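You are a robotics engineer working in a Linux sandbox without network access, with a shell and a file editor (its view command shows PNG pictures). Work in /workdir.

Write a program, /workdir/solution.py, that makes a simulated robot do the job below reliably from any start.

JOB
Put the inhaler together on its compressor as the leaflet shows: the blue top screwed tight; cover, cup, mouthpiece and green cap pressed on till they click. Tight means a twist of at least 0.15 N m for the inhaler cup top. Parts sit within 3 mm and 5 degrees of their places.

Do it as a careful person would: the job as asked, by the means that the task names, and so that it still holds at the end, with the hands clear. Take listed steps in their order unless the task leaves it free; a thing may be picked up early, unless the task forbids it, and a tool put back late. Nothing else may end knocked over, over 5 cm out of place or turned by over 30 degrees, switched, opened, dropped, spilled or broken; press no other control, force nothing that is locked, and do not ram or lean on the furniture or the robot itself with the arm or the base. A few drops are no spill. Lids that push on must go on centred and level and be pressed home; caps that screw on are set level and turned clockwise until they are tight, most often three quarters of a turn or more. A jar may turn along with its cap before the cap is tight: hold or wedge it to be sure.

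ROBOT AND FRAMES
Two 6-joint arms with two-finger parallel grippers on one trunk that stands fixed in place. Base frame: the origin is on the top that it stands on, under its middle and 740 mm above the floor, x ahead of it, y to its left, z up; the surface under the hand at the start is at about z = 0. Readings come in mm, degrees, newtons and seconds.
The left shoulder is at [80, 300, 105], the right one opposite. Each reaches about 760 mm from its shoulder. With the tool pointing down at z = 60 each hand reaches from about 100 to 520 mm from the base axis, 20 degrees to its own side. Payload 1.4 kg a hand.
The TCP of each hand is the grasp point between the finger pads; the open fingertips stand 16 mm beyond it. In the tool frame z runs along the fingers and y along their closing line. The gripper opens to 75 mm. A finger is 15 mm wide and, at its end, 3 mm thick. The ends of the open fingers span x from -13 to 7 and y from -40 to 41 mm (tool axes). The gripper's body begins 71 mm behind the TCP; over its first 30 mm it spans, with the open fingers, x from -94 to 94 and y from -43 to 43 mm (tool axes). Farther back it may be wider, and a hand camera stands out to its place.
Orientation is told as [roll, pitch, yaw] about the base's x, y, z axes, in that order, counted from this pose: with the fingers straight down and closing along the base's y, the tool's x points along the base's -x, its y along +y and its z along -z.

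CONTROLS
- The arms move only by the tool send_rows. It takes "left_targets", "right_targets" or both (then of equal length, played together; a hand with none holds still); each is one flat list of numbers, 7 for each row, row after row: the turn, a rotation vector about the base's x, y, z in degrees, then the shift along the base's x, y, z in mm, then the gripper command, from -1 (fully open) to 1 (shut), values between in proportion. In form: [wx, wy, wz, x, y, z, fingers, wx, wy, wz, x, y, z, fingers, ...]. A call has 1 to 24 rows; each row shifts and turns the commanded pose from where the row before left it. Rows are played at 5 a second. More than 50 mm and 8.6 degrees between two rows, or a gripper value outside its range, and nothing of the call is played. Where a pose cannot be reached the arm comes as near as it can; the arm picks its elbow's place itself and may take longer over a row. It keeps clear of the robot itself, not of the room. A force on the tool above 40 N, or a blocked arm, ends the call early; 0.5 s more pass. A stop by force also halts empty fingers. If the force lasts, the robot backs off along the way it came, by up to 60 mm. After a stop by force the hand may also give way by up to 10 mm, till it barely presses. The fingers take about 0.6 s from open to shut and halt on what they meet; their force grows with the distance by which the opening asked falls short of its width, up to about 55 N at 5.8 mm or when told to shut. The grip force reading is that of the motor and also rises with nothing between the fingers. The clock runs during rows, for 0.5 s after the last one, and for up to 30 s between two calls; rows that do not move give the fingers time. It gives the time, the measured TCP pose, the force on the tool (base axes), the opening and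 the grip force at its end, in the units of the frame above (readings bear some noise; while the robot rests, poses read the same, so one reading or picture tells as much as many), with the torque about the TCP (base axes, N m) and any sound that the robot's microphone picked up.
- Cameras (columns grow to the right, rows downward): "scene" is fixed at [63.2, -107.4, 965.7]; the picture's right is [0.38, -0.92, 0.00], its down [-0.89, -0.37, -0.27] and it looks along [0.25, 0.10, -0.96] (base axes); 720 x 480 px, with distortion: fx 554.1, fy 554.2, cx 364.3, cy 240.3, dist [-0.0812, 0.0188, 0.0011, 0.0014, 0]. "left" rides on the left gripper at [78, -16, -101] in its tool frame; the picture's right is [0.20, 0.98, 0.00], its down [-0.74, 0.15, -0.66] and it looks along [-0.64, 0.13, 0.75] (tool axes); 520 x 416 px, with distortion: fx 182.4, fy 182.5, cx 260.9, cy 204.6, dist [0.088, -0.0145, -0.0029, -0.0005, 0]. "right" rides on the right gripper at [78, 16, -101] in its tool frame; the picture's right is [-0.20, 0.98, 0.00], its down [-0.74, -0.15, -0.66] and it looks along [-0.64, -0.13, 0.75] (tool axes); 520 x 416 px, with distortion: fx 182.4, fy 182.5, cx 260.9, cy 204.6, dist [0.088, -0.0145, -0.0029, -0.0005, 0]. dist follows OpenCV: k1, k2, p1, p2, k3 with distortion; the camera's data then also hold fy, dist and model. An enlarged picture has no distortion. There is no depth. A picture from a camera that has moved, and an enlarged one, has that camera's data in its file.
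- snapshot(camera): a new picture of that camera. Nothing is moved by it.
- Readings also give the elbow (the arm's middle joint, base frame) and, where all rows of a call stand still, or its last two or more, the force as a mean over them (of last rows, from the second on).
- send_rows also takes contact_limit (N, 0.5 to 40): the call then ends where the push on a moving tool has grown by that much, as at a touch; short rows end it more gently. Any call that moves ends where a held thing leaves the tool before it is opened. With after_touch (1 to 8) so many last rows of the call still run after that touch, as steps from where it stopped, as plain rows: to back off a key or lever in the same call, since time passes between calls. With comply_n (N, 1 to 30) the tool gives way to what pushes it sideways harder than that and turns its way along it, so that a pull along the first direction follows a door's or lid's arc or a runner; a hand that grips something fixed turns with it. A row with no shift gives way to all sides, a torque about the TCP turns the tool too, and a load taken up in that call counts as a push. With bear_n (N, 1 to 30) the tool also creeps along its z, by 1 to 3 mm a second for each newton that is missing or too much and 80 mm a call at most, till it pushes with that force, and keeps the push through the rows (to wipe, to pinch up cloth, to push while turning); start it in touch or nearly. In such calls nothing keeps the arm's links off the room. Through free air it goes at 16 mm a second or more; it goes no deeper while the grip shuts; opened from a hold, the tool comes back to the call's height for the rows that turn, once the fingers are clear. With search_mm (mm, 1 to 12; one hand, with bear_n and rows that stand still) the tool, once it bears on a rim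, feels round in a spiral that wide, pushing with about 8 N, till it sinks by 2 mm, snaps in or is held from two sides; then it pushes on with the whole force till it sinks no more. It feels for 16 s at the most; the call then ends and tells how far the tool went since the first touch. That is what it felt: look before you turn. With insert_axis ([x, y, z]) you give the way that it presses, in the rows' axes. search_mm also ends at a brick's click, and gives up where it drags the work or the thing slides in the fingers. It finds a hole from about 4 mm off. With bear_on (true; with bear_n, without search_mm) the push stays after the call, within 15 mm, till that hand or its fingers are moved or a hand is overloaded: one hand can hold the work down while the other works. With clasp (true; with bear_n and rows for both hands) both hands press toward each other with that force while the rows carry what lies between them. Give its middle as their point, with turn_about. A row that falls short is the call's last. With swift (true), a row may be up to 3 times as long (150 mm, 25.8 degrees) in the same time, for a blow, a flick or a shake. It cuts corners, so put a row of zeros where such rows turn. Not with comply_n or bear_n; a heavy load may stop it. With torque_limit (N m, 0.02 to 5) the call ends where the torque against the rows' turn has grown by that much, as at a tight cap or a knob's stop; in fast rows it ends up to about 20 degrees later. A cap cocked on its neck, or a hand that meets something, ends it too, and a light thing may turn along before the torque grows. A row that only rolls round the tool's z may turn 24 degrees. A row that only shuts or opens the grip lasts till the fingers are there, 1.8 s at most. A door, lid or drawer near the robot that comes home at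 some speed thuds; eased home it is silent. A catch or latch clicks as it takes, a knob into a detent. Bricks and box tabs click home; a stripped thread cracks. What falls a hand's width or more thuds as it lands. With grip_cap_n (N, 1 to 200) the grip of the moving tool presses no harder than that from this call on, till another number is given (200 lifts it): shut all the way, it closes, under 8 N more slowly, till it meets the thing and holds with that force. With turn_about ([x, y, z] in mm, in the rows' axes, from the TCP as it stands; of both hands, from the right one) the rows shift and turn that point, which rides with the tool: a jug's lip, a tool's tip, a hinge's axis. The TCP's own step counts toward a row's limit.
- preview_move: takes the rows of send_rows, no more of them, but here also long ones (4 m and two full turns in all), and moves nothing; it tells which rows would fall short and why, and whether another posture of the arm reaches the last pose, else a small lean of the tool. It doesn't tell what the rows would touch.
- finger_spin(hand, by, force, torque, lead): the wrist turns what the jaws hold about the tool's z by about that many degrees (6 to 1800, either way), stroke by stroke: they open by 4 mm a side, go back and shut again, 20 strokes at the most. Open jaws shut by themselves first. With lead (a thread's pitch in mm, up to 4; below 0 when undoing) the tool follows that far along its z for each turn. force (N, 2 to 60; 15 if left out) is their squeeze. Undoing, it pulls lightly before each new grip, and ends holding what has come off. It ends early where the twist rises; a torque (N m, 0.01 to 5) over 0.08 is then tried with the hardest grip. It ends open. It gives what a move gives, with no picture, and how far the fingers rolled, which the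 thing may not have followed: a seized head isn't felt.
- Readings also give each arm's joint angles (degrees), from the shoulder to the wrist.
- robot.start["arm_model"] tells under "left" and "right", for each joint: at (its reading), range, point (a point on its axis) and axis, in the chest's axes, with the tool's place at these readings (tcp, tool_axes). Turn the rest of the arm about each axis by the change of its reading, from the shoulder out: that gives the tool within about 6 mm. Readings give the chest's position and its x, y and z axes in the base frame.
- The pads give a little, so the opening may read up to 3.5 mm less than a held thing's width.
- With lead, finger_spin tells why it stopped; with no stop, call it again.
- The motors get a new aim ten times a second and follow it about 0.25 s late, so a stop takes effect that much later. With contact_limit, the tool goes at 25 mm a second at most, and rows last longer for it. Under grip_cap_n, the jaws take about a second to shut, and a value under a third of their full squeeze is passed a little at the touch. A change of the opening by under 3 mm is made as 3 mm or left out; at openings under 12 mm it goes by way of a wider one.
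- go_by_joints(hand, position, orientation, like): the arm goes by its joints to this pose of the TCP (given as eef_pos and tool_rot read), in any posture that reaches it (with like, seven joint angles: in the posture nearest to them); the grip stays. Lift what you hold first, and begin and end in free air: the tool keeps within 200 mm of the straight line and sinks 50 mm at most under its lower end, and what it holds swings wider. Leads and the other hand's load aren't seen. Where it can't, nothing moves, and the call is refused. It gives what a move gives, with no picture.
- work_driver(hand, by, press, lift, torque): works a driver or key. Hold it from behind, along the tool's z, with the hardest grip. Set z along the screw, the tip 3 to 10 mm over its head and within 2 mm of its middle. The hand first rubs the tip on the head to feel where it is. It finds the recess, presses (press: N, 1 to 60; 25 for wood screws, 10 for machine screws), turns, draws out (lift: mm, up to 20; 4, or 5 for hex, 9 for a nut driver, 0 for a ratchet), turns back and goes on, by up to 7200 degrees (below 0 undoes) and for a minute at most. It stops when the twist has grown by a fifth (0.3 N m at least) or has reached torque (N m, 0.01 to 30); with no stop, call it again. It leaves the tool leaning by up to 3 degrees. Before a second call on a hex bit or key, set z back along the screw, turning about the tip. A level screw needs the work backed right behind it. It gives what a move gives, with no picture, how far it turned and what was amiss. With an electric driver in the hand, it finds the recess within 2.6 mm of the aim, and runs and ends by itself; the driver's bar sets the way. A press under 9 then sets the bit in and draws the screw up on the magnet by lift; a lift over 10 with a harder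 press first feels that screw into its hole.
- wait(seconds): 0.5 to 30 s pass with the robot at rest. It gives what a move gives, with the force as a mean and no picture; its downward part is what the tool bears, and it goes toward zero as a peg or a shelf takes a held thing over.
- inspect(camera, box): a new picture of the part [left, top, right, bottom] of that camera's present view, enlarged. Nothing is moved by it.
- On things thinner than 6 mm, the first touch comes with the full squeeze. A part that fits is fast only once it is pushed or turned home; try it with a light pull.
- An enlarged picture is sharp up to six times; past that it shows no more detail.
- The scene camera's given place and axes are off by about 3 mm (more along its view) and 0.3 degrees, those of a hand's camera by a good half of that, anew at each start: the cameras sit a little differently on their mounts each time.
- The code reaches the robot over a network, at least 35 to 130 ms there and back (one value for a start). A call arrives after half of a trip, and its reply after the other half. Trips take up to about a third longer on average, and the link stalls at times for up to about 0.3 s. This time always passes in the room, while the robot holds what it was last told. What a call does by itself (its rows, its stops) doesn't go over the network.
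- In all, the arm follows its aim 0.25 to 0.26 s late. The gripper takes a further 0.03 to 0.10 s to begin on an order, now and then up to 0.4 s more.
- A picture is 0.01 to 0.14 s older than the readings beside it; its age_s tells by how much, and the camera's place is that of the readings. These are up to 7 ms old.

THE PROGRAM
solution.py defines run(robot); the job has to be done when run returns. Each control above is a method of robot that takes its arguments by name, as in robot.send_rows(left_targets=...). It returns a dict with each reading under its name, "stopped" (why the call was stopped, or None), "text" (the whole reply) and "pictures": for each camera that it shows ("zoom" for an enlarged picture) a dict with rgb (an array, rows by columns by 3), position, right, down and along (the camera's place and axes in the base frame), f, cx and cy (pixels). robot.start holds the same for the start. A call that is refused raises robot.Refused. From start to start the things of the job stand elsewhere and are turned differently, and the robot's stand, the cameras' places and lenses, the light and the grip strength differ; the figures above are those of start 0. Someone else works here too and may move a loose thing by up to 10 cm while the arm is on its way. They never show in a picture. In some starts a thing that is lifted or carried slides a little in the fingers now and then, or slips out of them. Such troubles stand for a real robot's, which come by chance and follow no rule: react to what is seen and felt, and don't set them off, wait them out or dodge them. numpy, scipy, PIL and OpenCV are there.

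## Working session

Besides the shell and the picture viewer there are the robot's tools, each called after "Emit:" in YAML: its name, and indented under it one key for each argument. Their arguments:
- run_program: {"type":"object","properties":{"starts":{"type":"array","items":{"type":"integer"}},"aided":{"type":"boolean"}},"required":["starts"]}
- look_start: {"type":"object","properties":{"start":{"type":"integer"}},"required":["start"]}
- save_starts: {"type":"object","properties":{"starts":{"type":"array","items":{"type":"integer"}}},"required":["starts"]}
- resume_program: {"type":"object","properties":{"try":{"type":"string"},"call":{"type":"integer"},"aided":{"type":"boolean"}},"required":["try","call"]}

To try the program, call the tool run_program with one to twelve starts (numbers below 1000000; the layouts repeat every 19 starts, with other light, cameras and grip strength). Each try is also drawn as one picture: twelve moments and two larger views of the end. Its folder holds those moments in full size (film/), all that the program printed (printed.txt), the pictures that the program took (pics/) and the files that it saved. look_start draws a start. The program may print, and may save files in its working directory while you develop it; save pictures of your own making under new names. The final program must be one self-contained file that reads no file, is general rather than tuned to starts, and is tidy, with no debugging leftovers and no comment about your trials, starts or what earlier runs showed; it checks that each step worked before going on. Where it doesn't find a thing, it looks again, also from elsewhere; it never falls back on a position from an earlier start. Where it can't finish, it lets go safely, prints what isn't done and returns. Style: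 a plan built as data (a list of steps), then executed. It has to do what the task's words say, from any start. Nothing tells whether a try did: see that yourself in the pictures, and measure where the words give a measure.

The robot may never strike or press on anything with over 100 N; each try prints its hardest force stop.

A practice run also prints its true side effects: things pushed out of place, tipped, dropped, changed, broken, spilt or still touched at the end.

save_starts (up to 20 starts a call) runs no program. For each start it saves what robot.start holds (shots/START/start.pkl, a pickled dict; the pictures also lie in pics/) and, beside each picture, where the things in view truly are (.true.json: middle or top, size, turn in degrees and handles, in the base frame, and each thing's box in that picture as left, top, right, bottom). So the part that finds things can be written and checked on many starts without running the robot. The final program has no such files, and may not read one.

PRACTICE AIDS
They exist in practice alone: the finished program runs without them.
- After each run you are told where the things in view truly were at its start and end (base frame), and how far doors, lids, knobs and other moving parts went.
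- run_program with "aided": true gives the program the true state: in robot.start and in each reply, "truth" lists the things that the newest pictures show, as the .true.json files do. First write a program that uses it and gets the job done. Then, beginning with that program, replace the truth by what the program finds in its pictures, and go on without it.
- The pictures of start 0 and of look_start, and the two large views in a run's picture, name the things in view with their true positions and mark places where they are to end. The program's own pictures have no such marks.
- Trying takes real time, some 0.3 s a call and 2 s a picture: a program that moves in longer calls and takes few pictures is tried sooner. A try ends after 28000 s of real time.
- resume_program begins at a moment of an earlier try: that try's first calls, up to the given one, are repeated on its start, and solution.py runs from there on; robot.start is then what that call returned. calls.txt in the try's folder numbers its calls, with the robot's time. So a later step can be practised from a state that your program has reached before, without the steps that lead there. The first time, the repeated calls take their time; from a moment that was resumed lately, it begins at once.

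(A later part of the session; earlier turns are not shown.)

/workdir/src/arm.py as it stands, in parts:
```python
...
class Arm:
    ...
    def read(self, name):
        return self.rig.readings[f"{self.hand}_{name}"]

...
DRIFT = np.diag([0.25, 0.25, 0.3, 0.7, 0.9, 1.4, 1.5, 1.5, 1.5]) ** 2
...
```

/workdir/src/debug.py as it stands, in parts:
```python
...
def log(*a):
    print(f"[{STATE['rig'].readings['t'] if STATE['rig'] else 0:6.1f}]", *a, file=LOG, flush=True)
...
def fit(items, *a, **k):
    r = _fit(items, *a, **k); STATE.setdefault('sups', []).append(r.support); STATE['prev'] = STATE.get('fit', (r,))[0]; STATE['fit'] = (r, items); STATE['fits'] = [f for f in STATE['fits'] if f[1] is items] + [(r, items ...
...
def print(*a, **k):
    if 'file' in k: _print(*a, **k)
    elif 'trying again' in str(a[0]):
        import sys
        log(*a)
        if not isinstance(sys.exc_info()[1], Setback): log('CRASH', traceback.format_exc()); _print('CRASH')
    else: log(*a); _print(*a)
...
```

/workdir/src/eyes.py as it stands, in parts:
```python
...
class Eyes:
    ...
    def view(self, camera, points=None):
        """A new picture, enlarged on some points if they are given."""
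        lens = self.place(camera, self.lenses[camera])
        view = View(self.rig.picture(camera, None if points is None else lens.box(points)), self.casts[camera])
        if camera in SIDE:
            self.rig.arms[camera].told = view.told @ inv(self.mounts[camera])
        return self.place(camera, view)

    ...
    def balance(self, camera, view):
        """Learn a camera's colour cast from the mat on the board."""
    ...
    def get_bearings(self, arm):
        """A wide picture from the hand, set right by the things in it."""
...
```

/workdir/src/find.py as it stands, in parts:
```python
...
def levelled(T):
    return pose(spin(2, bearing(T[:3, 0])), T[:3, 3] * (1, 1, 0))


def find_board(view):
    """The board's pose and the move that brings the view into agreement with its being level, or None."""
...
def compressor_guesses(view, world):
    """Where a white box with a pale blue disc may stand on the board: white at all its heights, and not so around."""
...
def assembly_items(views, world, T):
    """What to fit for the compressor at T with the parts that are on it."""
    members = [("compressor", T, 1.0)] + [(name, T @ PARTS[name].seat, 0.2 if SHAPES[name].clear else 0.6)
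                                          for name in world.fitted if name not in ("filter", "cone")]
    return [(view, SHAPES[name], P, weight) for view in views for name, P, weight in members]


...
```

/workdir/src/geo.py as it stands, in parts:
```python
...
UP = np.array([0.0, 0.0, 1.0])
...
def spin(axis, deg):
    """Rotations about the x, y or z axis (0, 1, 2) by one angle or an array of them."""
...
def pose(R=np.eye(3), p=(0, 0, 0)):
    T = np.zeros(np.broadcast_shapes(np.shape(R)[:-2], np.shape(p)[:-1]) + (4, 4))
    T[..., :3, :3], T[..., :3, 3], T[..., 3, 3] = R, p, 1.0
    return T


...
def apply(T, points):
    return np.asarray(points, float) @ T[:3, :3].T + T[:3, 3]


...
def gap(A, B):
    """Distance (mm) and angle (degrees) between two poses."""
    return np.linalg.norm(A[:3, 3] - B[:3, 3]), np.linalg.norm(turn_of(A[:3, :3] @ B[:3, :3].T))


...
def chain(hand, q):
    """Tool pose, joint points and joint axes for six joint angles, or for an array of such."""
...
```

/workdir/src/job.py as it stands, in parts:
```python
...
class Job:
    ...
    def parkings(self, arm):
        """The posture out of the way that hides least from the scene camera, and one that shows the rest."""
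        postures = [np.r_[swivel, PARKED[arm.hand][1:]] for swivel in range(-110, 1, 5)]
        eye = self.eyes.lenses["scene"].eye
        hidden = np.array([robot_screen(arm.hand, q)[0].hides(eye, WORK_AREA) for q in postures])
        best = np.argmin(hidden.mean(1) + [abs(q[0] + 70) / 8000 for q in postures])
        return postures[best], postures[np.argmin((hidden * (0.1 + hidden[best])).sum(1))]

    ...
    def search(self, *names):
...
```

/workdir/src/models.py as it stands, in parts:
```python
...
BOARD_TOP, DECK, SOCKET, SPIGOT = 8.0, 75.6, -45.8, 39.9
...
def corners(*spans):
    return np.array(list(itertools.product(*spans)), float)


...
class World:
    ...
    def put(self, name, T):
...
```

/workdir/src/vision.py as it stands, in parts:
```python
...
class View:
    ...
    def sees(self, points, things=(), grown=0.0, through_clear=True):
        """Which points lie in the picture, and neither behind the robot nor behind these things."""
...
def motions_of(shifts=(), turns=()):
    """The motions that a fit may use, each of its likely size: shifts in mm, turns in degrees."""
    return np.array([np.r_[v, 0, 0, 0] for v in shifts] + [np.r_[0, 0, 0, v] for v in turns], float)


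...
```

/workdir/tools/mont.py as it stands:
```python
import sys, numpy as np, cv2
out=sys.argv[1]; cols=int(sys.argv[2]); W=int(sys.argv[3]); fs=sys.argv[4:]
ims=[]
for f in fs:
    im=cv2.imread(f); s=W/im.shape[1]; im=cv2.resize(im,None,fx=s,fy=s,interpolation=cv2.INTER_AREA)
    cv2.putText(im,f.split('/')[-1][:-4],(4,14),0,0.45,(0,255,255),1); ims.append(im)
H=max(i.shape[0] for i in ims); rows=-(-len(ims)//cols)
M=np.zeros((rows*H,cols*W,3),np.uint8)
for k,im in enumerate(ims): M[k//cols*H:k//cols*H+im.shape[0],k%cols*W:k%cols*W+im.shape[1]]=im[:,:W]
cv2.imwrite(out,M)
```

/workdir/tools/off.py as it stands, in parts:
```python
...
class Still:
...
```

```bash
cd /workdir && cat src/vision.py
```

```text
# ---------------------------------------------------------------- pictures

TO_CHANNELS = np.array([[1, 1, 1], [1 / 2, -1 / 2, 0], [1 / 3, 1 / 3, -2 / 3]])


def colour_features(rgb):
    """Log brightness, red-green and yellow-blue of each pixel."""
    v = np.log(np.asarray(rgb, np.float32) / 255.0 + 0.06)
    r, g, b = v[..., 0], v[..., 1], v[..., 2]
    return np.stack([(r + g + b) / 3, r - g, (r + g) / 2 - b], -1)


class View:
    """A picture with its camera. told is the pose that the robot gives, T the best known one."""

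    def __init__(self, pic, cast=np.zeros(3, np.float32)):
        self.rgb = pic["rgb"]
        R = np.column_stack([pic["right"], pic["down"], pic["along"]])
        self.told = pose(Rotation.from_matrix(R).as_matrix(), pic["position"])
        self.T = self.told.copy()
        self.f = np.array([pic["f"], pic.get("fy", pic["f"])], float)
        self.c = np.array([pic["cx"], pic["cy"]], float) - 0.5
        self.dist = None if pic.get("dist") is None else np.array(pic["dist"], float)
        self.size = np.array(self.rgb.shape[1::-1], float)
        self.features = cv2.GaussianBlur(colour_features(self.rgb), (0, 0), 0.7) - cast
        self.screens = []

    @property
    def eye(self):
        return self.T[:3, 3]

    def pixels(self, local):
        xy = local[..., :2] / np.maximum(local[..., 2:], 1.0)
        if self.dist is not None:
            k1, k2, p1, p2, k3 = self.dist
            x, y = np.clip(xy[..., 0], -2, 2), np.clip(xy[..., 1], -2, 2)
            r2 = np.minimum(x * x + y * y, 4.0)
            k = 1 + r2 * (k1 + r2 * (k2 + r2 * k3))
            xy = np.stack([x * k + 2 * p1 * x * y + p2 * (r2 + 2 * x * x),
                           y * k + p1 * (r2 + 2 * y * y) + 2 * p2 * x * y], -1)
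        return xy * self.f + self.c

    def project(self, points):
        return self.pixels(apply(inv(self.T), points))

    def shows(self, points, margin=4.0):
        local = apply(inv(self.T), points)
        uv = self.pixels(local)
        return (local[..., 2] > 25.0) & np.all((uv > margin) & (uv < self.size - 1 - margin), -1)

    def ray(self, uv):
        goal = (np.asarray(uv, float) - self.c) / self.f
        xy = goal.copy()
        for _ in range(12):
            xy = xy + goal - (self.pixels(np.concatenate([xy * 100, np.full(xy.shape[:-1] + (1,), 100.0)], -1))
                              - self.c) / self.f
        return np.concatenate([xy, np.ones(xy.shape[:-1] + (1,))], -1) @ self.T[:3, :3].T

    def on_level(self, uv, z):
        d = self.ray(uv)
        return self.eye + d * ((z - self.eye[2]) / d[..., 2:])

    def sample(self, uv):
        uv = np.asarray(uv, np.float32)
        return cv2.remap(self.features, uv[..., 0], uv[..., 1], cv2.INTER_LINEAR, borderMode=cv2.BORDER_REPLICATE)

    def sees(self, points, things=(), grown=0.0, through_clear=True):
        """Which points lie in the picture, and neither behind the robot nor behind these things."""
        seen = self.shows(points)
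        for by, screens in ((grown, things), (grown + 1.0, self.screens)):
            for shape, T in screens:
                if seen.any() and not (shape.clear and through_clear):
                    back = inv(T)
                    seen[seen] = ~shape.hides(apply(back, self.eye), apply(back, points[seen]), by)
        return seen

    def box(self, points, most=6.0):
        """The part of the picture to enlarge so that it holds these points."""
        uv = np.clip(self.project(points), 0, self.size)
        half = self.size / 2 * np.clip((np.ptp(uv, axis=0) / self.size).max(), 1 / most, 0.9)
        middle = np.clip((uv.min(0) + uv.max(0)) / 2, half, self.size - half)
        return np.r_[middle - half, middle + half]


# ---------------------------------------------------------------- shapes
# A shape gives its edges as seen from an eye, one row each: point (3), tangent (3), way out (3), kind.
# The way out points away from the shape's own colour.

OUTLINE, CREASE, BRIGHTER_OUT, DARKER_OUT = range(4)


def edge_rows(points, tangents, outward, kind):
    points = np.atleast_2d(points)
    n = len(points)
    return np.column_stack([points, np.broadcast_to(tangents, (n, 3)), np.broadcast_to(outward, (n, 3)),
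                            np.broadcast_to(kind, n)])


def line_rows(a, b, outward, kind, step):
    a, b = np.asarray(a, float), np.asarray(b, float)
    n = max(1, int(round(np.linalg.norm(b - a) / step)))
    return edge_rows(a + np.outer((np.arange(n) + 0.5) / n, b - a), unit(b - a), outward, kind)


def ring(radius, step):
    a = np.linspace(0, 2 * math.pi, max(10, int(2 * math.pi * radius / step)), endpoint=False)
    zero = np.zeros_like(a)
    return np.column_stack([np.cos(a), np.sin(a), zero]), np.column_stack([-np.sin(a), np.cos(a), zero])


class Shape:
    centre, radius, colour, clear = np.zeros(3), 0.0, None, False
    pieces = ()  # sets of points whose convex hulls make up the shape

    def depth(self, points):
        """Signed distance to the surface, below zero inside."""
        raise NotImplementedError

    def edges(self, eye, step):
        return np.zeros((0, 10))

    def hides(self, eye, points, grown=0.0):
        """Which points lie behind the shape as seen from the eye."""
        d = eye - points
        length = np.linalg.norm(d, axis=1)
        d = d / length[:, None]
        along = np.einsum("ij,ij->i", self.centre - points, d)
        half2 = (self.radius + grown) ** 2 - np.sum((self.centre - points) ** 2, 1) + along ** 2
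        half = np.sqrt(np.maximum(half2, 0))
        at, end = np.maximum(along - half, 0.4), np.minimum(along + half, length)
        hidden = np.zeros(len(points), bool)
        live = np.flatnonzero((half2 > 0) & (at < end))
        while len(live):
            reach = self.depth(points[live] + d[live] * at[live, None]) - grown
            hidden[live] = reach < -0.2
            at[live] += np.maximum(reach, 0.4 + 0.03 * at[live] * (reach > -0.2) * (at[live] < 30))
            live = live[~hidden[live] & (at[live] < end[live])]
        return hidden


class Lathe(Shape):
    """A turned solid. The profile (r, z, sharp) runs up the outside, then down the inside."""

    def __init__(self, profile, colour=None, clear=False):
        self.profile = np.array([tuple(p) + (1,) * (3 - len(p)) for p in profile], float)
        self.colour, self.clear = colour, clear
        rz = self.profile[:, :2]
        self.low, self.high, self.wide = rz[:, 1].min(), rz[:, 1].max(), rz[:, 0].max()
        self.centre = np.array([0, 0, (self.low + self.high) / 2])
        self.radius = np.hypot(rz[:, 0], rz[:, 1] - self.centre[2]).max()
        self.spans = np.roll(rz, -1, 0) - rz
        self.normals = self.spans[:, ::-1] * (1, -1) / np.maximum(np.linalg.norm(self.spans, axis=1), 1e-9)[:, None]
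        outside = [ring(1.0, 0.5)[0] * r + UP * z for r, z in rz if r > 0]
        rising = np.diff(rz[rz[:, 0] > 0, 1]) > 0
        self.pieces = [np.vstack(pair) for pair, up in zip(zip(outside, outside[1:]), rising) if up]
        mask = np.zeros((int((self.high - self.low + 8) * 10), int((self.wide + 4) * 10)), np.uint8)
        cv2.fillPoly(mask, [np.round((rz + (0, 4 - self.low)) * 10).astype(np.int32)], 1)
        self.field = (cv2.distanceTransform(1 - mask, cv2.DIST_L2, 5)
                      - np.maximum(cv2.distanceTransform(mask, cv2.DIST_L2, 5) - 1, 0)) / 10

    def depth(self, points):
        r, z = np.hypot(points[..., 0], points[..., 1]), points[..., 2] - self.low + 4
        rows, cols = self.field.shape
        ri, zi = np.minimum(r, (cols - 1) / 10), np.clip(z, 0, (rows - 1) / 10)
        near = self.field[np.rint(zi * 10).astype(int), np.rint(ri * 10).astype(int)]
        far = np.hypot(np.maximum(r - self.wide, 0), np.maximum(np.abs(points[..., 2] - self.centre[2])
                                                                - (self.high - self.low) / 2, 0))
        return np.where(far > 0, np.maximum(near, far), near)

    def edges(self, eye, step):
        rows = [np.zeros((0, 10))]
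        far, way = math.hypot(eye[0], eye[1]), math.atan2(eye[1], eye[0])
        for i, (r, z, sharp) in enumerate(self.profile):
            before, after, span = self.normals[i - 1], self.normals[i], self.spans[i]
            if r > 0:
                out, tangent = ring(r, step)
                points = out * r + UP * z
                n0, n1 = out * before[0] + UP * before[1], out * after[0] + UP * after[1]
                sight = eye - points
                sight /= np.linalg.norm(sight, axis=1)[:, None]
                f0, f1 = np.sum(n0 * sight, 1), np.sum(n1 * sight, 1)
                convex = before[0] * after[1] - before[1] * after[0] > 0
                outline = (f0 * f1 < 0) & convex
                crease = (f0 > 0.05) & (f1 > 0.05) & (sharp > 0)
                keep = (outline | crease) & (sharp >= 0)
                rows.append(edge_rows(points, tangent, n0 + n1, np.where(outline, OUTLINE, CREASE))[keep])
            if abs(span[1]) > 0.8 and after[0] > 0 and far > 1e-6 and sharp >= 0:
                c = (after[0] * r + after[1] * (z - eye[2])) / (after[0] * far)
                if abs(c) < 1:
                    for a in (way + math.acos(c), way - math.acos(c)):
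                        out = np.array([math.cos(a), math.sin(a), 0.0])
                        rows.append(line_rows(out * r + UP * z, out * (r + span[0]) + UP * (z + span[1]),
                                              out * after[0] + UP * after[1], OUTLINE, step))
        return np.vstack(rows)


class Block(Shape):
    """A box with rounded edges."""

    def __init__(self, low, high, rounding, colour=None):
        low, high = np.array(low, float), np.array(high, float)
        self.centre, self.half, self.rounding = (low + high) / 2, (high - low) / 2 - rounding, rounding
        self.radius, self.colour = np.linalg.norm(self.half) + rounding, colour

    def depth(self, points):
        d = np.abs(points - self.centre) - self.half
        return np.linalg.norm(np.maximum(d, 0), axis=-1) + np.minimum(d.max(-1), 0) - self.rounding

    def edges(self, eye, step):
        rows = [np.zeros((0, 10))]
        for k in range(3):
            i, j = (k + 1) % 3, (k + 2) % 3
            for si, sj in ((1, 1), (1, -1), (-1, 1), (-1, -1)):
                middle, along = self.centre.copy(), np.eye(3)[k] * self.half[k]
                middle[[i, j]] += si * self.half[i], sj * self.half[j]
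                d = (eye - middle)[[i, j]]
                spread = math.acos(min(1.0, self.rounding / np.linalg.norm(d)))
                for a in (math.atan2(d[1], d[0]) + spread, math.atan2(d[1], d[0]) - spread):
                    n = np.zeros(3)
                    n[[i, j]] = math.cos(a), math.sin(a)
                    if n[i] * si >= 0 and n[j] * sj >= 0 and n[2] > -0.05:
                        on = middle + n * self.rounding
                        rows.append(line_rows(on - along, on + along, n, OUTLINE, step * 2))
        return np.vstack(rows)


class Print(Shape):
    """Flat markings: straight lines (a, b, way out, kind) and circles (middle, radius, kind) facing one way."""

    def __init__(self, facing, lines=(), circles=(), spacing=1.0):
        self.facing, self.lines, self.circles, self.spacing = np.array(facing, float), lines, circles, spacing

    def depth(self, points):
        return np.full(points.shape[:-1], 1e3)

    def hides(self, eye, points, grown=0.0):
        return np.zeros(len(points), bool)

    def edges(self, eye, step):
        rows = [line_rows(a, b, out, kind, step * self.spacing) for a, b, out, kind in self.lines]
        for middle, radius, kind in self.circles:
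            out, tangent = ring(radius, step)
            rows.append(edge_rows(middle + out * radius, tangent, out, kind))
        rows = np.vstack(rows)
        sight = eye - rows[:, :3]
        return rows[sight @ self.facing > 0.12 * np.linalg.norm(sight, axis=1)]


class Hull(Shape):
    """The convex solid round some corners."""

    def __init__(self, corners):
        self.corners = np.array(corners, float)
        self.planes = np.unique(ConvexHull(self.corners).equations.round(6), axis=0)
        self.centre = self.corners.mean(0)
        self.radius = np.linalg.norm(self.corners - self.centre, axis=1).max()

    def depth(self, points):
        return (points @ self.planes[:, :3].T + self.planes[:, 3]).max(-1)

    def hides(self, eye, points, grown=0.0):
        start = points @ self.planes[:, :3].T + self.planes[:, 3] - grown
        rate = (eye - points) @ self.planes[:, :3].T
        at = -start / np.where(np.abs(rate) < 1e-9, 1e-9, rate)
        return np.where(rate < 0, at, 0).max(1) < np.where(rate >= 0, at, 1).min(1).clip(max=1)


class Balls(Shape):
    """Spheres, one row each: middle and radius."""

    def __init__(self, balls):
        self.middles, self.radii = balls[:, :3], balls[:, 3]

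    def hides(self, eye, points, grown=0.0):
        far = np.linalg.norm(points - eye, axis=1)[:, None]
        along = (points - eye) / far @ (self.middles - eye).T
        off = np.sum((self.middles - eye) ** 2, 1) - along ** 2
        return ((off < (self.radii + grown) ** 2) & (along > 0) & (along < far)).any(1)


class Group(Shape):
    """Shapes, each with its own placing (which may also stretch it)."""

    def __init__(self, members, colour=None):
        self.members = [(m, np.eye(4)) if isinstance(m, Shape) else m for m in members]
        self.members = [(shape, M, np.linalg.inv(M)) for shape, M in self.members]
        self.colour = colour
        self.pieces = [apply(M, piece) for shape, M, _ in self.members for piece in shape.pieces]
        self.centre = apply(self.members[0][1], self.members[0][0].centre)
        self.radius = max(np.linalg.norm(apply(M, m.centre) - self.centre) + m.radius for m, M, _ in self.members)

    def depth(self, points):
        return np.min([shape.depth(apply(back, points)) for shape, _, back in self.members], 0)

    def hides(self, eye, points, grown=0.0):
        hidden = np.zeros(len(points), bool)
        for shape, _, back in self.members:
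            hidden |= shape.hides(apply(back, eye), apply(back, points), grown)
        return hidden

    def edges(self, eye, step):
        rows = []
        for shape, M, back in self.members:
            e = shape.edges(apply(back, eye), step)
            rows.append(np.column_stack([apply(M, e[:, :3]), e[:, 3:6] @ M[:3, :3].T, e[:, 6:9] @ back[:3, :3], e[:, 9]]))
        return np.vstack(rows)


# ---------------------------------------------------------------- fitting shapes to pictures

def visible_edges(view, shape, T, others=()):
    """The shape's edges that the view can show, in the world's frame."""
    eye = apply(inv(T), view.eye)
    step = float(np.clip(max(np.linalg.norm(eye), 110.0) / view.f[0] * 6.0, 1.0, 4.0))
    e = shape.edges(eye, step)
    e = e[view.sees(apply(T, e[:, :3]), others, through_clear=shape.colour is None)]
    e = e[~shape.hides(eye, e[:, :3])]
    return np.column_stack([apply(T, e[:, :3]), e[:, 3:6] @ T[:3, :3].T, e[:, 6:9] @ T[:3, :3].T, e[:, 9]])


class Strips:
    """Edge strength along short lines across a shape's expected edges, and how a motion shifts those edges."""

    def __init__(self, view, shape, T, others, motions, pivot, reach):
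        e = visible_edges(view, shape, T, others)
        self.uv = view.project(e[:, :3])
        tangent = view.project(e[:, :3] + 0.2 * e[:, 3:6]) - self.uv
        length = np.linalg.norm(tangent, axis=1)
        keep = length > 0.25 * np.median(length) if len(e) else np.zeros(0, bool)
        e, self.uv, tangent = e[keep], self.uv[keep], tangent[keep] / length[keep, None]
        self.count = len(e)
        if not self.count:
            return
        points, kind = e[:, :3], e[:, 9]
        self.worth = np.where(kind == CREASE, 0.3, 1.0)
        normal = tangent[:, ::-1] * (1, -1)
        outward = np.sum((view.project(points + 0.2 * e[:, 6:9]) - self.uv) * normal, 1)
        self.normal = normal = normal * np.where(outward < 0, -1, 1)[:, None]
        moves = motions[:, None, :3] + np.cross(np.radians(motions[:, None, 3:]), points - pivot)
        self.slopes = np.sum((view.project(points + 0.01 * moves) - self.uv) * normal, -1).T * 100
        self.half = int(np.clip(reach * np.percentile(np.linalg.norm(self.slopes, axis=1), 90), 4, 70)) + 3
        across = np.arange(-self.half, self.half + 1)
        centre = self.uv[:, None] + normal[:, None] * across[:, None]
        a, b, c = (view.sample(centre + tangent[:, None] * t) for t in (-1.7, 0.0, 1.7))
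        colours = (a + b + c) / 3
        slope = np.gradient(colours, axis=1) * (1.0, 0.8, 0.8)
        self.raw = np.linalg.norm(np.gradient(np.exp(colours @ TO_CHANNELS), axis=1), axis=-1)
        strength = np.maximum(np.linalg.norm(slope, axis=-1) - 0.7 * np.linalg.norm((c - a) * (1.0, 0.8, 0.8), axis=-1) / 3.4, 0)
        wanted = np.select([kind == BRIGHTER_OUT, kind == DARKER_OUT], [1, -1], 0)[:, None]
        strength *= (wanted * slope[..., 0] >= 0) & np.all((centre > 1) & (centre < view.size - 2), -1)
        peak = np.zeros_like(strength, bool)
        peak[:, 1:-1] = (self.raw[:, 1:-1] >= self.raw[:, :-2]) & (self.raw[:, 1:-1] > self.raw[:, 2:])
        floor = np.where(kind == CREASE, 0.016, 0.03)[:, None]
        self.score = peak * strength ** 2 / (strength ** 2 + floor ** 2)
        if shape.colour is not None:
            own = np.median(colours[:, max(0, self.half - 8):self.half - 2, 1:], (0, 1)) - shape.colour[:2]
            alike = likeness(colours, shape.colour + np.r_[np.clip(own, -shape.colour[2:], shape.colour[2:]), 0, 0])
            inner, outer = np.roll(alike, 2, 1), np.roll(alike, -2, 1)
            self.score *= np.select([kind[:, None] == OUTLINE, kind[:, None] == CREASE],
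                                    [(0.2 + 0.8 * inner) * (1 - 0.2 * outer), 0.1 + 0.6 * inner * outer], 1.0)

    def spread(self, width):
        out = self.score.copy()
        for k in range(1, int(2.5 * width) + 1):
            w = math.exp(-0.5 * (k / width) ** 2)
            np.maximum(out[:, k:], w * self.score[:, :-k], out=out[:, k:])
            np.maximum(out[:, :-k], w * self.score[:, k:], out=out[:, :-k])
        out[:, 0] = out[:, -1] = 0
        return out

    def total(self, table, steps):
        at = np.clip(np.rint(steps @ self.slopes.T).astype(int) + self.half, 0, 2 * self.half)
        return table[np.arange(self.count), at].sum(1)

    def nearest(self, expected, width):
        """Offset and weight of the best edge near the expected offset of each strip."""
        across = np.arange(-self.half, self.half + 1)
        near = self.score * np.exp(-0.5 * ((across - expected[:, None]) / width) ** 2)
        k = np.clip(near.argmax(1), 1, 2 * self.half - 1)
        i = np.arange(self.count)
        a, b, c = self.raw[i, k - 1], self.raw[i, k], self.raw[i, k + 1]
        return across[k] + np.clip(0.5 * (c - a) / np.maximum(2 * b - a - c, 1e-6), -0.6, 0.6), near[i, k]


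def likeness(features, colour):
    """How much pixels look like a colour (red-green, yellow-blue, spread of each)."""
    d = (features[..., 1:] - colour[:2]) / colour[2:]
    return 1 / (1 + np.sum(d * d, -1) ** 2)


def motions_of(shifts=(), turns=()):
    """The motions that a fit may use, each of its likely size: shifts in mm, turns in degrees."""
    return np.array([np.r_[v, 0, 0, 0] for v in shifts] + [np.r_[0, 0, 0, v] for v in turns], float)


class Fit(namedtuple("Fit", "move support count spread")):
    @property
    def evidence(self):
        """How much edge speaks for it, less the edge that should be there and isn't."""
        return (self.support - 0.25) * self.count


def fit(items, motions, pivot, others=(), searches=2, start=0.0):
    """The rigid move that lays shapes on their edges. items: (view, shape, pose, weight)."""
    rng = np.random.default_rng(0)
    x = np.zeros(len(motions)) + start

    def move_of(x):
        m = x @ motions
        return shifted(turned(np.eye(4), m[3:], pivot), m[:3])

    def strips_at(x, reach):
        M = move_of(x)
        out = []
        for view, shape, T, weight in items:
            screens = list(others) + [(s, M @ P) for v, s, P, _ in items if v is view and s is not shape]
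            out.append((Strips(view, shape, M @ T, screens, motions, apply(M, pivot), reach), weight))
        return [(s, w) for s, w in out if s.count]

    for search in range(searches):
        size = 0.4 ** search
        strips = strips_at(x, 2.5 * size)
        if not strips:
            break
        count = sum(s.count * w for s, w in strips)
        pool = np.vstack([np.zeros(len(x)), rng.normal(size=(1200, len(x))) * size])
        for narrow in (0.3, 0.2, 0.12, 0.07, 0.04, 0.02):
            scores = sum(w * s.total(s.spread(max(1.0, narrow * s.half * 0.45)), pool) for s, w in strips) / count
            best = pool[np.argsort(0.004 * np.sum((pool + x) ** 2, 1) - scores)[:40]]
            a, b, c = best[rng.integers(0, 40, (3, 500))]
            pool = np.vstack([best, a + 0.5 * (b - c) + rng.normal(size=a.shape) * narrow * size * 0.4])
        x = x + best[0]
    normal_matrix, support, count = np.eye(len(x)), 0.0, 0
    for widths in ((2.5, 2.0, 1.5), (1.5, 1.2, 1.2)):
        strips = strips_at(x, 0.0)
        step = np.zeros(len(x))
        for width in widths:
            normal_matrix, pull, support, count = np.eye(len(x)), -x, 0.0, 0
            for s, w in strips:
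                offset, weight = s.nearest(s.slopes @ step, width)
                support, count = support + w * weight @ s.worth, count + w * s.worth.sum()
                weight = weight * w * 0.25
                normal_matrix = normal_matrix + s.slopes.T @ (s.slopes * weight[:, None])
                pull = pull + s.slopes.T @ (offset * weight)
            step = np.linalg.solve(normal_matrix, pull)
        x = x + step
    return Fit(move_of(x), support / max(count, 1), count, motions.T @ np.linalg.solve(normal_matrix, motions))
```

```bash
cd /workdir && ls runs/024_start57/pics | head -60 && head -40 runs/024_start57/log.txt | cut -c1-220 && cat tools/t23.py tools/sub.py
```

```text
000_left.json
000_left.png
000_right.json
000_right.png
000_scene.json
000_scene.png
008_scene.json
008_scene.png
009_zoom.json
009_zoom.png
015_scene.json
015_scene.png
016_zoom.json
016_zoom.png
020_left.json
020_left.png
021_zoom.json
021_zoom.png
025_left.json
025_left.png
026_zoom.json
026_zoom.png
030_left.json
030_left.png
031_zoom.json
031_zoom.png
035_left.json
035_left.png
036_zoom.json
036_zoom.png
040_left.json
040_left.png
041_zoom.json
041_zoom.png
051_right.json
051_right.png
052_zoom.json
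052_zoom.png
056_right.json
056_right.png
057_zoom.json
057_zoom.png
061_right.json
061_right.png
062_zoom.json
062_zoom.png
066_right.json
066_right.png
067_zoom.json
067_zoom.png
071_right.json
071_right.png
072_zoom.json
072_zoom.png
078_scene.json
078_scene.png
079_zoom.json
079_zoom.png
082_scene.json
082_scene.png
[  14.2] compressor none compressor true [418.0, -25.0, 49.0] yaw 89.0 tilt 0 z [8.0, 89.0]
[  22.8] compressor none compressor true [418.0, -25.0, 49.0] yaw 89.0 tilt 0 z [8.0, 89.0]
[  28.9]   wide l ok sup 0.94 n 30 [ 0.9 -3.1 -0.4] [-0.8 -0.3  2.4] err [ 0.1 -0.  -0.1 -0.2  0.6 -2.3  0.1  0.5  0.1] ov001
[  28.9] compressor none compressor true [418.0, -25.0, 49.0] yaw 89.0 tilt 0 z [8.0, 89.0]
[  35.7]   wide l ok sup 0.77 n 64 [-0.9 -1.2 -0.6] [-0.2  0.2  0.1] err [ 0.  -0.  -0.1 -0.3  0.7 -2.5  0.2  0.6  0.1] ov002
[  35.7] compressor none compressor true [418.0, -25.0, 49.0] yaw 89.0 tilt 0 z [8.0, 89.0]
[  41.0]   wide l ok sup 0.80 n 146 [4.9 0.5 0.3] [-0.   0.4  0.2] err [ 0.4 -0.3  0.  -0.4  1.  -2.4 -3.8  1.  -0.5] ov003
[  41.0] compressor none compressor true [418.0, -25.0, 49.0] yaw 89.0 tilt 0 z [8.0, 89.0]
[  46.7]   wide l ok sup 0.63 n 128 [-1.4 -0.1  1.7] [0.3 0.3 0.2] err [ 0.3 -0.3  0.2 -0.8  0.8 -2.7 -4.2  1.6 -1.3] ov004
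[  46.7] compressor none compressor true [418.0, -25.0, 49.0] yaw 89.0 tilt 0 z [8.0, 89.0]
[  52.3]   wide l ok sup 0.54 n 90 [-1.2 -0.3  0.1] [-0.1  0.2 -0.2] err [ 0.3 -0.3  0.2 -1.   1.  -2.6 -3.9  1.6 -1.4] ov005
[  52.3] compressor none compressor true [418.0, -25.0, 49.0] yaw 89.0 tilt 0 z [8.0, 89.0]
[  71.5]   wide r FAIL sup 0.98 n 10 [ 8.7 -5.   2.1] [-0.7 -2.  -4.1] err [0. 0. 0. 0. 0. 0. 0. 0. 0.] ov006
[  71.5]   wide r FAIL sup 0.98 n 10 [ 8.7 -4.9  2.1] [-0.7 -2.  -4.2] err [0. 0. 0. 0. 0. 0. 0. 0. 0.] ov007
[  71.5] compressor none compressor true [418.0, -25.0, 49.0] yaw 89.0 tilt 0 z [8.0, 89.0]
[  78.2]   wide r ok sup 0.68 n 50 [-34.9   7.1 -12.8] [ 1.7  7.2 -2.2] err [-0.1 -0.5 -1.3 -5.3  1.4 -2.7  2.4 -1.   1.2] ov008
[  78.2] compressor none compressor true [418.0, -25.0, 49.0] yaw 89.0 tilt 0 z [8.0, 89.0]
[  83.4]   wide r FAIL sup 0.35 n 146 [ 12.7  14.  -14.9] [ 0.4 -1.3 -1.7] err [-0.1 -0.5 -1.3 -5.3  1.4 -2.7  2.4 -1.   1.2] ov009
[  83.4]   wide r ok sup 0.76 n 142 [32.   4.4 20.9] [ 3.5 -5.2 -2. ] err [ 1.5  0.5  0.3 -1.8  1.3 -3.1 -5.6  1.2 -3.2] ov010
[  83.4] compressor none compressor true [418.0, -25.0, 49.0] yaw 89.0 tilt 0 z [8.0, 89.0]
[  89.2]   wide r ok sup 0.67 n 129 [ 1.1 -1.1 -3.7] [ 0.  -0.5 -0.1] err [ 1.5  0.4  0.  -1.   1.1 -3.1 -3.6  2.6 -1.1] ov011
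[  89.2] compressor none compressor true [418.0, -25.0, 49.0] yaw 89.0 tilt 0 z [8.0, 89.0]
[  94.8]   wide r ok sup 0.65 n 89 [-0.1 -1.7 -0.5] [-0.4  0.1  0.1] err [ 1.4  0.4 -0.  -1.1  0.8 -3.2 -4.1  3.1 -1.1] ov012
[  94.8] compressor none compressor true [418.0, -25.0, 49.0] yaw 89.0 tilt 0 z [8.0, 89.0]
[ 107.0] SETBACK not found: compressor, filter, cover, cup, cone, top, mouthpiece, cap
[ 107.0] compressor none compressor true [418.0, -25.0, 49.0] yaw 89.0 tilt 0 z [8.0, 89.0]
[ 112.5] compressor none compressor true [418.0, -25.0, 49.0] yaw 89.0 tilt 0 z [8.0, 89.0]
[ 118.6]   wide l ok sup 0.94 n 31 [0.1 2.5 0.3] [ 0.4 -0.  -0.2] err [ 0.3 -0.3  0.2 -0.8  0.6 -2.3 -3.7  1.  -1.5] ov013
[ 118.6] compressor none compressor true [418.0, -25.0, 49.0] yaw 89.0 tilt 0 z [8.0, 89.0]
[ 125.2]   wide l ok sup 0.78 n 63 [-1.  -1.6 -0.5] [-0.3  0.2 -0.1] err [ 0.2 -0.4  0.2 -0.9  0.8 -2.4 -3.5  1.1 -1.4] ov014
[ 125.2] compressor none compressor true [418.0, -25.0, 49.0] yaw 89.0 tilt 0 z [8.0, 89.0]
[ 130.4]   wide l ok sup 0.82 n 144 [ 2.7 -1.1  0.4] [-0.2  0.1  0.2] err [ 0.4 -0.6  0.3 -0.8  1.  -2.5 -4.9  1.6 -1.8] ov015
[ 130.4] compressor none compressor true [418.0, -25.0, 49.0] yaw 89.0 tilt 0 z [8.0, 89.0]
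[ 136.0]   wide l ok sup 0.63 n 128 [-0.8  0.2  1. ] [0.2 0.2 0.2] err [ 0.3 -0.5  0.4 -1.   0.8 -2.7 -5.1  2.  -2.5] ov016
[ 136.0] compressor none compressor true [418.0, -25.0, 49.0] yaw 89.0 tilt 0 z [8.0, 89.0]
[ 141.6]   wide l ok sup 0.54 n 93 [-1.2 -0.3 -0.3] [-0.1  0.2 -0.2] err [ 0.3 -0.6  0.3 -1.2  1.  -2.5 -4.9  2.1 -2.4] ov017
[ 141.6] compressor none compressor true [418.0, -25.0, 49.0] yaw 89.0 tilt 0 z [8.0, 89.0]
[ 161.0]   wide r FAIL sup 0.55 n 6 [-0.7 -6.7  0. ] [-1.2  0.  -0.5] err [ 1.4  0.4 -0.  -1.1  0.8 -3.2 -4.1  3.1 -1.1] ov018
[ 161.0]   wide r FAIL sup 0.54 n 6 [-0.5 -6.6  0. ] [-1.3  0.1 -0.4] err [ 1.4  0.4 -0.  -1.1  0.8 -3.2 -4.1  3.1 -1.1] ov019
[ 161.0] compressor none compressor true [418.0, -25.0, 49.0] yaw 89.0 tilt 0 z [8.0, 89.0]
exec(open('/workdir/tools/off.py').read())
old = open('/workdir/src_bak_023/find.py').read(); exec(old[old.index('def compressor_guesses('):old.index('def assembly_items(')].replace('compressor_guesses', 'old_guesses'))
def truth(S):
    for c in ('scene', 'left', 'right'):
        j = json.load(open(f'shots/{S}/pics/000_{c}.true.json')); j = j if isinstance(j, list) else j.get('things', j)
        for o in j:
            if 'compr' in o['name']: return pose(spin(2, o['yaw']), (*o['centre'][:2], 0))
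class Shot(Still):
    def __init__(s, S): s.start = pickle.load(open(f'shots/{S}/start.pkl', 'rb'))
    def snapshot(s, camera): return {'pictures': {camera: s.start['pictures'][camera]}}
def rank(G, T):
    g = [gap(A, T) for A in G]; k = next((i for i, (d, a) in enumerate(g) if d < 25 and a < 20), None)
    return '   --     ' if k is None else f'{k} {g[k][0]:3.0f}mm {g[k][1]:2.0f}d'
for S in sys.argv[1:]:
    job = Job(Shot(S)); E = job.eyes; wide = E.view('scene'); found = find_board(wide); T = truth(S)
    if not found: print(S, 'no board', wide.eye); continue
    job.world.put('board', found[0]); E.lenses['scene'].T = wide.T = found[1] @ wide.T; E.balance('scene', wide)
    if T is None: print(S, 'no truth', wide.eye); continue
    vis = wide.sees(apply(T, corners(range(-80, 81, 20), range(-50, 51, 20), [DECK]))).mean()
    print(S, wide.eye.round(), f'vis {vis:.2f}', 'old', rank(old_guesses(wide), T), '| new', rank(compressor_guesses(wide, job.world), T), flush=True)
def sub(path, old, new, count=1):
    s = open(path).read()
    assert s.count(old) >= 1, (path, old[:60])
    assert count != 1 or s.count(old) == 1, (path, old[:60], s.count(old))
    open(path, 'w').write(s.replace(old, new))
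```

```bash
cd /workdir && cat > tools/t24.py <<'E'
exec(open('/workdir/tools/off.py').read())
D = 'runs/024_start57'
job = Job(Still(D, '008_scene'))
for arm in job.arms: arm.told = chain(arm.hand, job.parkings(arm)[0])[0]
E = job.eyes; W = job.world
wide = E.view('scene'); found = find_board(wide); W.put('board', found[0]); E.lenses['scene'].T = wide.T = found[1] @ wide.T; E.balance('scene', wide)
TRUE = pose(spin(2, 89), (418, -25, 0))
def trial(tag, wide, view, sig):
    G = compressor_guesses(wide, W); out = []
    for T in G[:4]:
        r = fit(assembly_items([view], W, T), motions_of(np.diag([sig, sig, 0.5]), [UP * 0.75 * sig]), T[:3, 3], searches=2 if sig < 5 else 3); T2 = levelled(r.move @ T)
        out.append('%3.0f/%3.0f>%3.0f/%3.0f s%.2f n%3.0f' % (*gap(T, TRUE), *gap(T2, TRUE), r.support, r.count))
    vis = wide.sees(apply(TRUE, corners(range(-80, 81, 20), range(-50, 51, 20), [DECK]))).mean()
    print(tag, sig, f'vis {vis:.2f}', ' | '.join(out), flush=True)
for sig in (4, 8): trial('scene', wide, wide, sig)
for n in ('020_left', '025_left', '030_left', '035_left', '040_left', '051_right', '056_right', '061_right', '066_right', '071_right'):
    hand = n[4:]; job.rig.robot.n = n
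    for arm in job.arms: arm.told = chain(arm.hand, job.parkings(arm)[0])[0]
    arm = job.rig.arms[hand]; arm.doubt = arm.doubt + DRIFT
    wide = E.get_bearings(arm)
    for sig in (4, 8): trial(n, wide, wide, sig)
E
python tools/t24.py; python tools/mont.py /tmp/m.jpg 3 520 runs/024_start57/pics/{008_scene,025_left,030_left,035_left,056_right,061_right}.png
```

```text
scene 4 vis 1.00   9/  9>  6/  1 s0.63 n103 |  16/ 23> 11/ 18 s0.37 n104 |  30/ 41> 32/ 40 s0.33 n108 |  11/175>  8/180 s0.37 n107
scene 8 vis 1.00   9/  9>  5/  0 s0.66 n104 |  16/ 23> 11/ 17 s0.37 n104 |  30/ 41> 32/ 41 s0.33 n108 |  11/175>  7/180 s0.37 n107
020_left 4 vis 0.00 248/ 97>254/ 93 s0.96 n 20 | 277/ 79>277/ 87 s0.85 n 18 | 277/ 97>277/ 93 s0.85 n 18 | 248/ 79>254/ 87 s0.96 n 20
020_left 8 vis 0.00 248/ 97>250/ 93 s0.96 n 19 | 277/ 79>277/ 87 s0.90 n 17 | 277/ 97>277/ 93 s0.90 n 17 | 248/ 79>255/ 87 s0.98 n 20
025_left 4 vis 0.31  15/  1>  9/  1 s0.62 n 36 |  33/ 31> 27/ 36 s0.52 n 46 |  71/111> 72/112 s0.31 n 88 |  29/ 33> 28/ 33 s0.57 n 32
025_left 8 vis 0.31  15/  1>  8/  2 s0.63 n 36 |  33/ 31> 27/ 36 s0.51 n 46 |  71/111> 72/112 s0.31 n 87 |  29/ 33> 24/ 28 s0.56 n 32
030_left 4 vis 0.61  13/  9>  6/  2 s0.61 n 53 |  16/ 23> 11/ 18 s0.37 n 73 |  63/105> 67/105 s0.33 n 81 |  30/ 41> 31/ 41 s0.36 n 65
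030_left 8 vis 0.61  13/  9>  5/  1 s0.67 n 55 |  16/ 23> 10/ 16 s0.41 n 71 |  63/105> 70/106 s0.34 n 83 |  30/ 41> 33/ 43 s0.34 n 67
035_left 4 vis 0.91  12/  9>  6/  2 s0.57 n 97 |  32/ 41> 31/ 38 s0.39 n101 |  14/ 23> 10/ 16 s0.42 n110 |  15/175> 15/176 s0.32 n102
035_left 8 vis 0.91  12/  9>  6/  0 s0.62 n 98 |  32/ 41> 30/ 37 s0.39 n101 |  14/ 23>  9/ 15 s0.47 n 93 |  15/175> 15/176 s0.32 n103
040_left 4 vis 0.74  12/  9>  7/  1 s0.65 n 81 |  34/ 41> 32/ 40 s0.35 n 92 |  11/ 23> 11/ 16 s0.44 n 72 |  14/175> 14/174 s0.32 n 82
040_left 8 vis 0.74  12/  9>  6/  0 s0.72 n 79 |  34/ 41> 32/ 39 s0.36 n 89 |  11/ 23>  9/ 14 s0.46 n 76 |  14/175> 14/174 s0.33 n 82
051_right 4 vis 0.00 219/ 95>217/ 96 s0.09 n 13 | 189/ 95>188/ 90 s0.24 n 13 | 227/ 81>227/ 81 s0.10 n 19 | 191/ 81>192/ 90 s0.24 n 13
051_right 8 vis 0.00 219/ 95>213/ 91 s0.32 n  5 | 189/ 95>184/ 83 s0.72 n 13 | 227/ 81>225/ 80 s0.07 n 19 | 191/ 81>188/ 97 s0.74 n 12
056_right 4 vis 0.50 178/ 97>179/ 96 s0.11 n 41 | 155/137>153/136 s0.11 n 45 | 129/177>120/177 s0.24 n 45 | 190/ 65>190/ 65 s0.13 n 37
056_right 8 vis 0.50 178/ 97>176/ 97 s0.12 n 41 | 155/137>155/136 s0.11 n 45 | 129/177>118/180 s0.30 n 44 | 190/ 65>188/ 65 s0.12 n 37
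061_right 4 vis 0.61   3/  1>  5/  2 s0.42 n 58 |   3/175>  8/176 s0.35 n 34 |  98/143> 90/138 s0.33 n 96 |  13/143> 20/142 s0.20 n 51
061_right 8 vis 0.61   3/  1> 14/  3 s0.56 n 41 |   3/175> 16/179 s0.46 n 24 |  98/143> 89/137 s0.35 n 96 |  13/143>  8/143 s0.16 n 47
066_right 4 vis 0.91   8/  9>  5/  1 s0.68 n 92 |  27/ 41> 32/ 45 s0.30 n 99 |   8/175>  6/179 s0.42 n 97 |  12/ 23> 13/ 21 s0.46 n 65
066_right 8 vis 0.91   8/  9>  5/  0 s0.68 n 91 |  27/ 41> 32/ 46 s0.30 n 98 |   8/175>  7/175 s0.40 n 98 |  12/ 23> 13/ 21 s0.46 n 65
071_right 4 vis 0.59  11/  1>  7/  0 s0.67 n 57 |  26/ 33> 25/ 33 s0.27 n104 |  13/175>  8/178 s0.42 n 66 |  23/143> 17/143 s0.21 n 96
071_right 8 vis 0.59  11/  1>  8/  0 s0.68 n 57 |  26/ 33> 27/ 35 s0.26 n107 |  13/175>  7/179 s0.42 n 66 |  23/143> 18/141 s0.18 n 92
```

View /tmp/m.jpg

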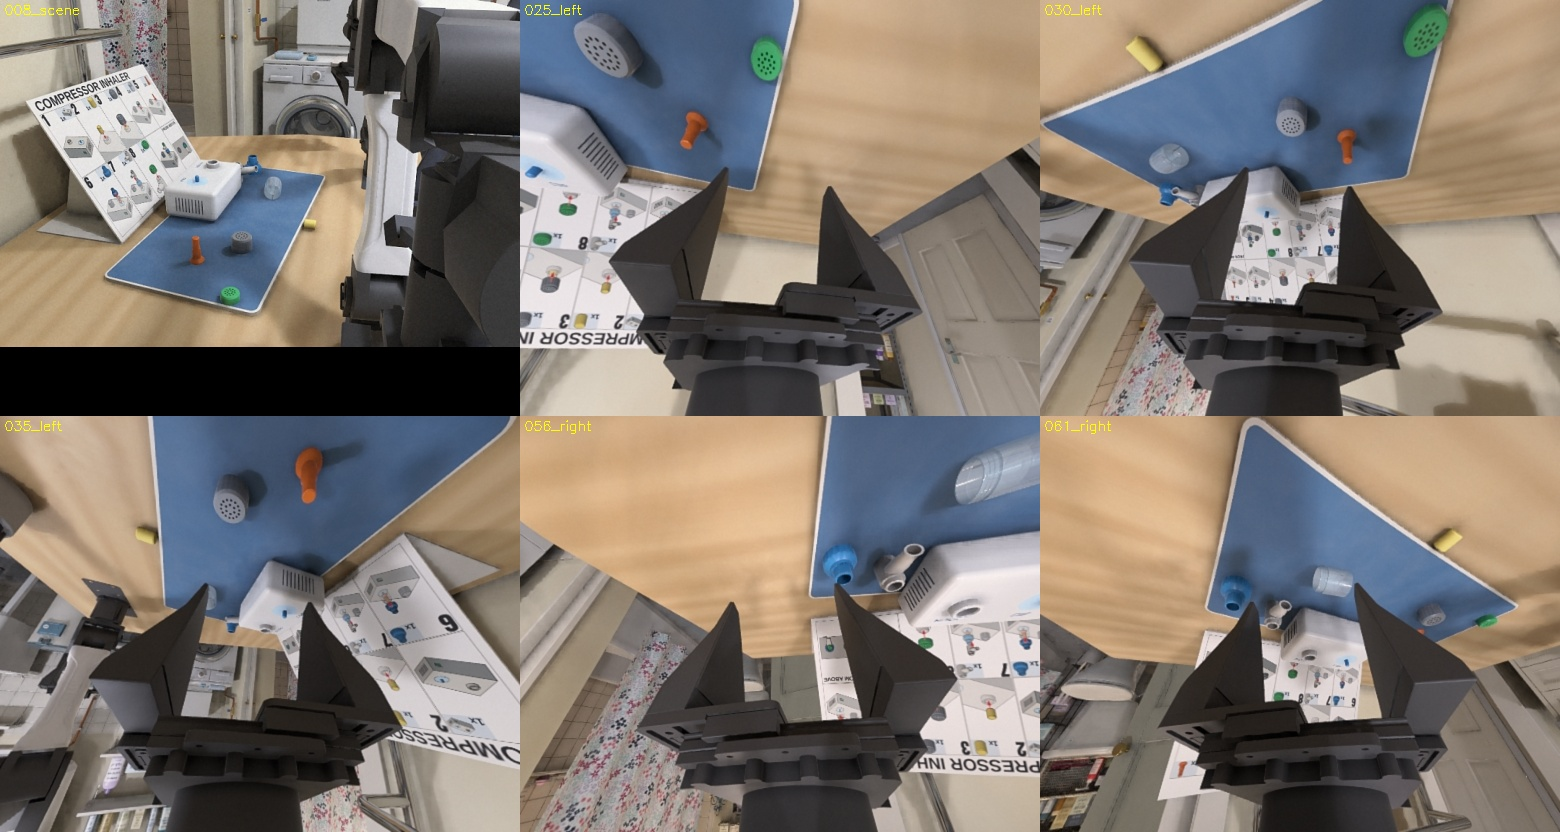

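```bash
cd /workdir && cat > tools/t25.py <<'E'
import re, glob, collections, numpy as np, sys
rows = collections.defaultdict(list)
for f in sorted(glob.glob('runs/02[2-9]_start*/log.txt')):
    prev = ''
    for l in open(f):
        m = re.search(r'recognise (\w+) ([\d.]+) \[(.*?)\].* true \[(.*?)\]', l)
        if m:
            p = np.array(m[3].split(), float); t = np.array(m[4].split(','), float)
            close = ' wide ' in prev
            rows[m[1], 'hand' if close else 'other', np.linalg.norm((p - t)[:2]) < 16].append((float(m[2]), f[5:16].rstrip('/l'), re.search(r'ov\d+', l)[0]))
        prev = l
for k in sorted(rows):
    v = sorted(rows[k], reverse=not k[2])
    print(k, len(v), ' '.join(f'{s:.2f}' for s, _, _ in v[:10]), '|', v[0][1:], v[min(1, len(v) - 1)][1:])
E
python tools/t25.py
```

```text
('cap', 'hand', np.True_) 30 0.58 0.59 0.59 0.61 0.62 0.63 0.64 0.64 0.64 0.66 | ('024_start48', 'ov184') ('022_start29', 'ov189')
('cap', 'other', np.True_) 29 0.66 0.66 0.66 0.66 0.66 0.67 0.67 0.67 0.67 0.67 | ('022_start26', 'ov003') ('022_start29', 'ov003')
('cone', 'hand', np.False_) 2 0.06 0.00 | ('024_start37', 'ov070') ('023_start44', 'ov088')
('cone', 'hand', np.True_) 45 0.67 0.68 0.68 0.69 0.70 0.70 0.70 0.70 0.71 0.71 | ('024_start47', 'ov081') ('022_start22', 'ov084')
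('cone', 'other', np.False_) 2 0.29 0.11 | ('024_start37', 'ov071') ('023_start44', 'ov089')
('cone', 'other', np.True_) 32 0.62 0.68 0.68 0.70 0.72 0.72 0.73 0.75 0.75 0.75 | ('023_start34', 'ov002') ('023_start32', 'ov002')
('cover', 'hand', np.False_) 74 0.41 0.39 0.39 0.38 0.38 0.38 0.38 0.38 0.37 0.34 | ('023_start35', 'ov243') ('023_start35', 'ov399')
('cover', 'hand', np.True_) 30 0.56 0.57 0.58 0.60 0.60 0.60 0.60 0.61 0.63 0.63 | ('023_start34', 'ov058') ('022_start38', 'ov050')
('cover', 'other', np.False_) 227 0.44 0.40 0.40 0.39 0.39 0.39 0.39 0.39 0.39 0.39 | ('023_start32', 'ov040') ('023_start35', 'ov172')
('cover', 'other', np.True_) 29 0.68 0.70 0.70 0.70 0.70 0.71 0.72 0.72 0.73 0.73 | ('023_start34', 'ov008') ('023_start35', 'ov008')
('cup', 'hand', np.False_) 30 0.46 0.45 0.44 0.42 0.41 0.41 0.41 0.41 0.41 0.41 | ('024_start36', 'ov241') ('024_start36', 'ov287')
('cup', 'hand', np.True_) 41 0.06 0.55 0.56 0.57 0.62 0.63 0.63 0.64 0.65 0.65 | ('023_start32', 'ov046') ('024_start42', 'ov054')
('cup', 'other', np.False_) 193 0.48 0.47 0.47 0.47 0.47 0.47 0.47 0.47 0.47 0.47 | ('024_start36', 'ov117') ('024_start36', 'ov373')
('cup', 'other', np.True_) 77 0.37 0.38 0.38 0.38 0.38 0.38 0.39 0.39 0.39 0.39 | ('023_start31', 'ov071') ('024_start36', 'ov113')
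('filter', 'hand', np.False_) 1 0.34 | ('022_start31', 'ov016') ('022_start31', 'ov016')
('filter', 'hand', np.True_) 64 0.40 0.41 0.41 0.41 0.41 0.42 0.42 0.42 0.42 0.42 | ('022_start31', 'ov019') ('022_start31', 'ov046')
('filter', 'other', np.True_) 60 0.63 0.63 0.67 0.74 0.74 0.74 0.78 0.78 0.78 0.78 | ('023_start32', 'ov005') ('024_start32', 'ov005')
('mouthpiece', 'hand', np.False_) 147 0.94 0.93 0.92 0.90 0.86 0.86 0.86 0.85 0.85 0.85 | ('024_start46', 'ov115') ('022_start30', 'ov127')
('mouthpiece', 'hand', np.True_) 27 0.10 0.11 0.25 0.25 0.26 0.27 0.28 0.28 0.28 0.28 | ('023_start32', 'ov148') ('023_start32', 'ov172')
('mouthpiece', 'other', np.False_) 597 0.90 0.89 0.89 0.89 0.86 0.85 0.85 0.84 0.84 0.84 | ('023_start33', 'ov006') ('023_start34', 'ov006')
('mouthpiece', 'other', np.True_) 12 0.12 0.68 0.70 0.70 0.81 0.83 0.84 0.84 0.86 0.87 | ('023_start32', 'ov173') ('022_start38', 'ov005')
('top', 'hand', np.True_) 33 0.46 0.49 0.51 0.52 0.53 0.53 0.54 0.54 0.56 0.56 | ('024_start48', 'ov103') ('022_start29', 'ov114')
('top', 'other', np.True_) 33 0.50 0.50 0.61 0.62 0.62 0.63 0.64 0.64 0.64 0.64 | ('024_start57', 'ov222') ('024_start57', 'ov223')
```

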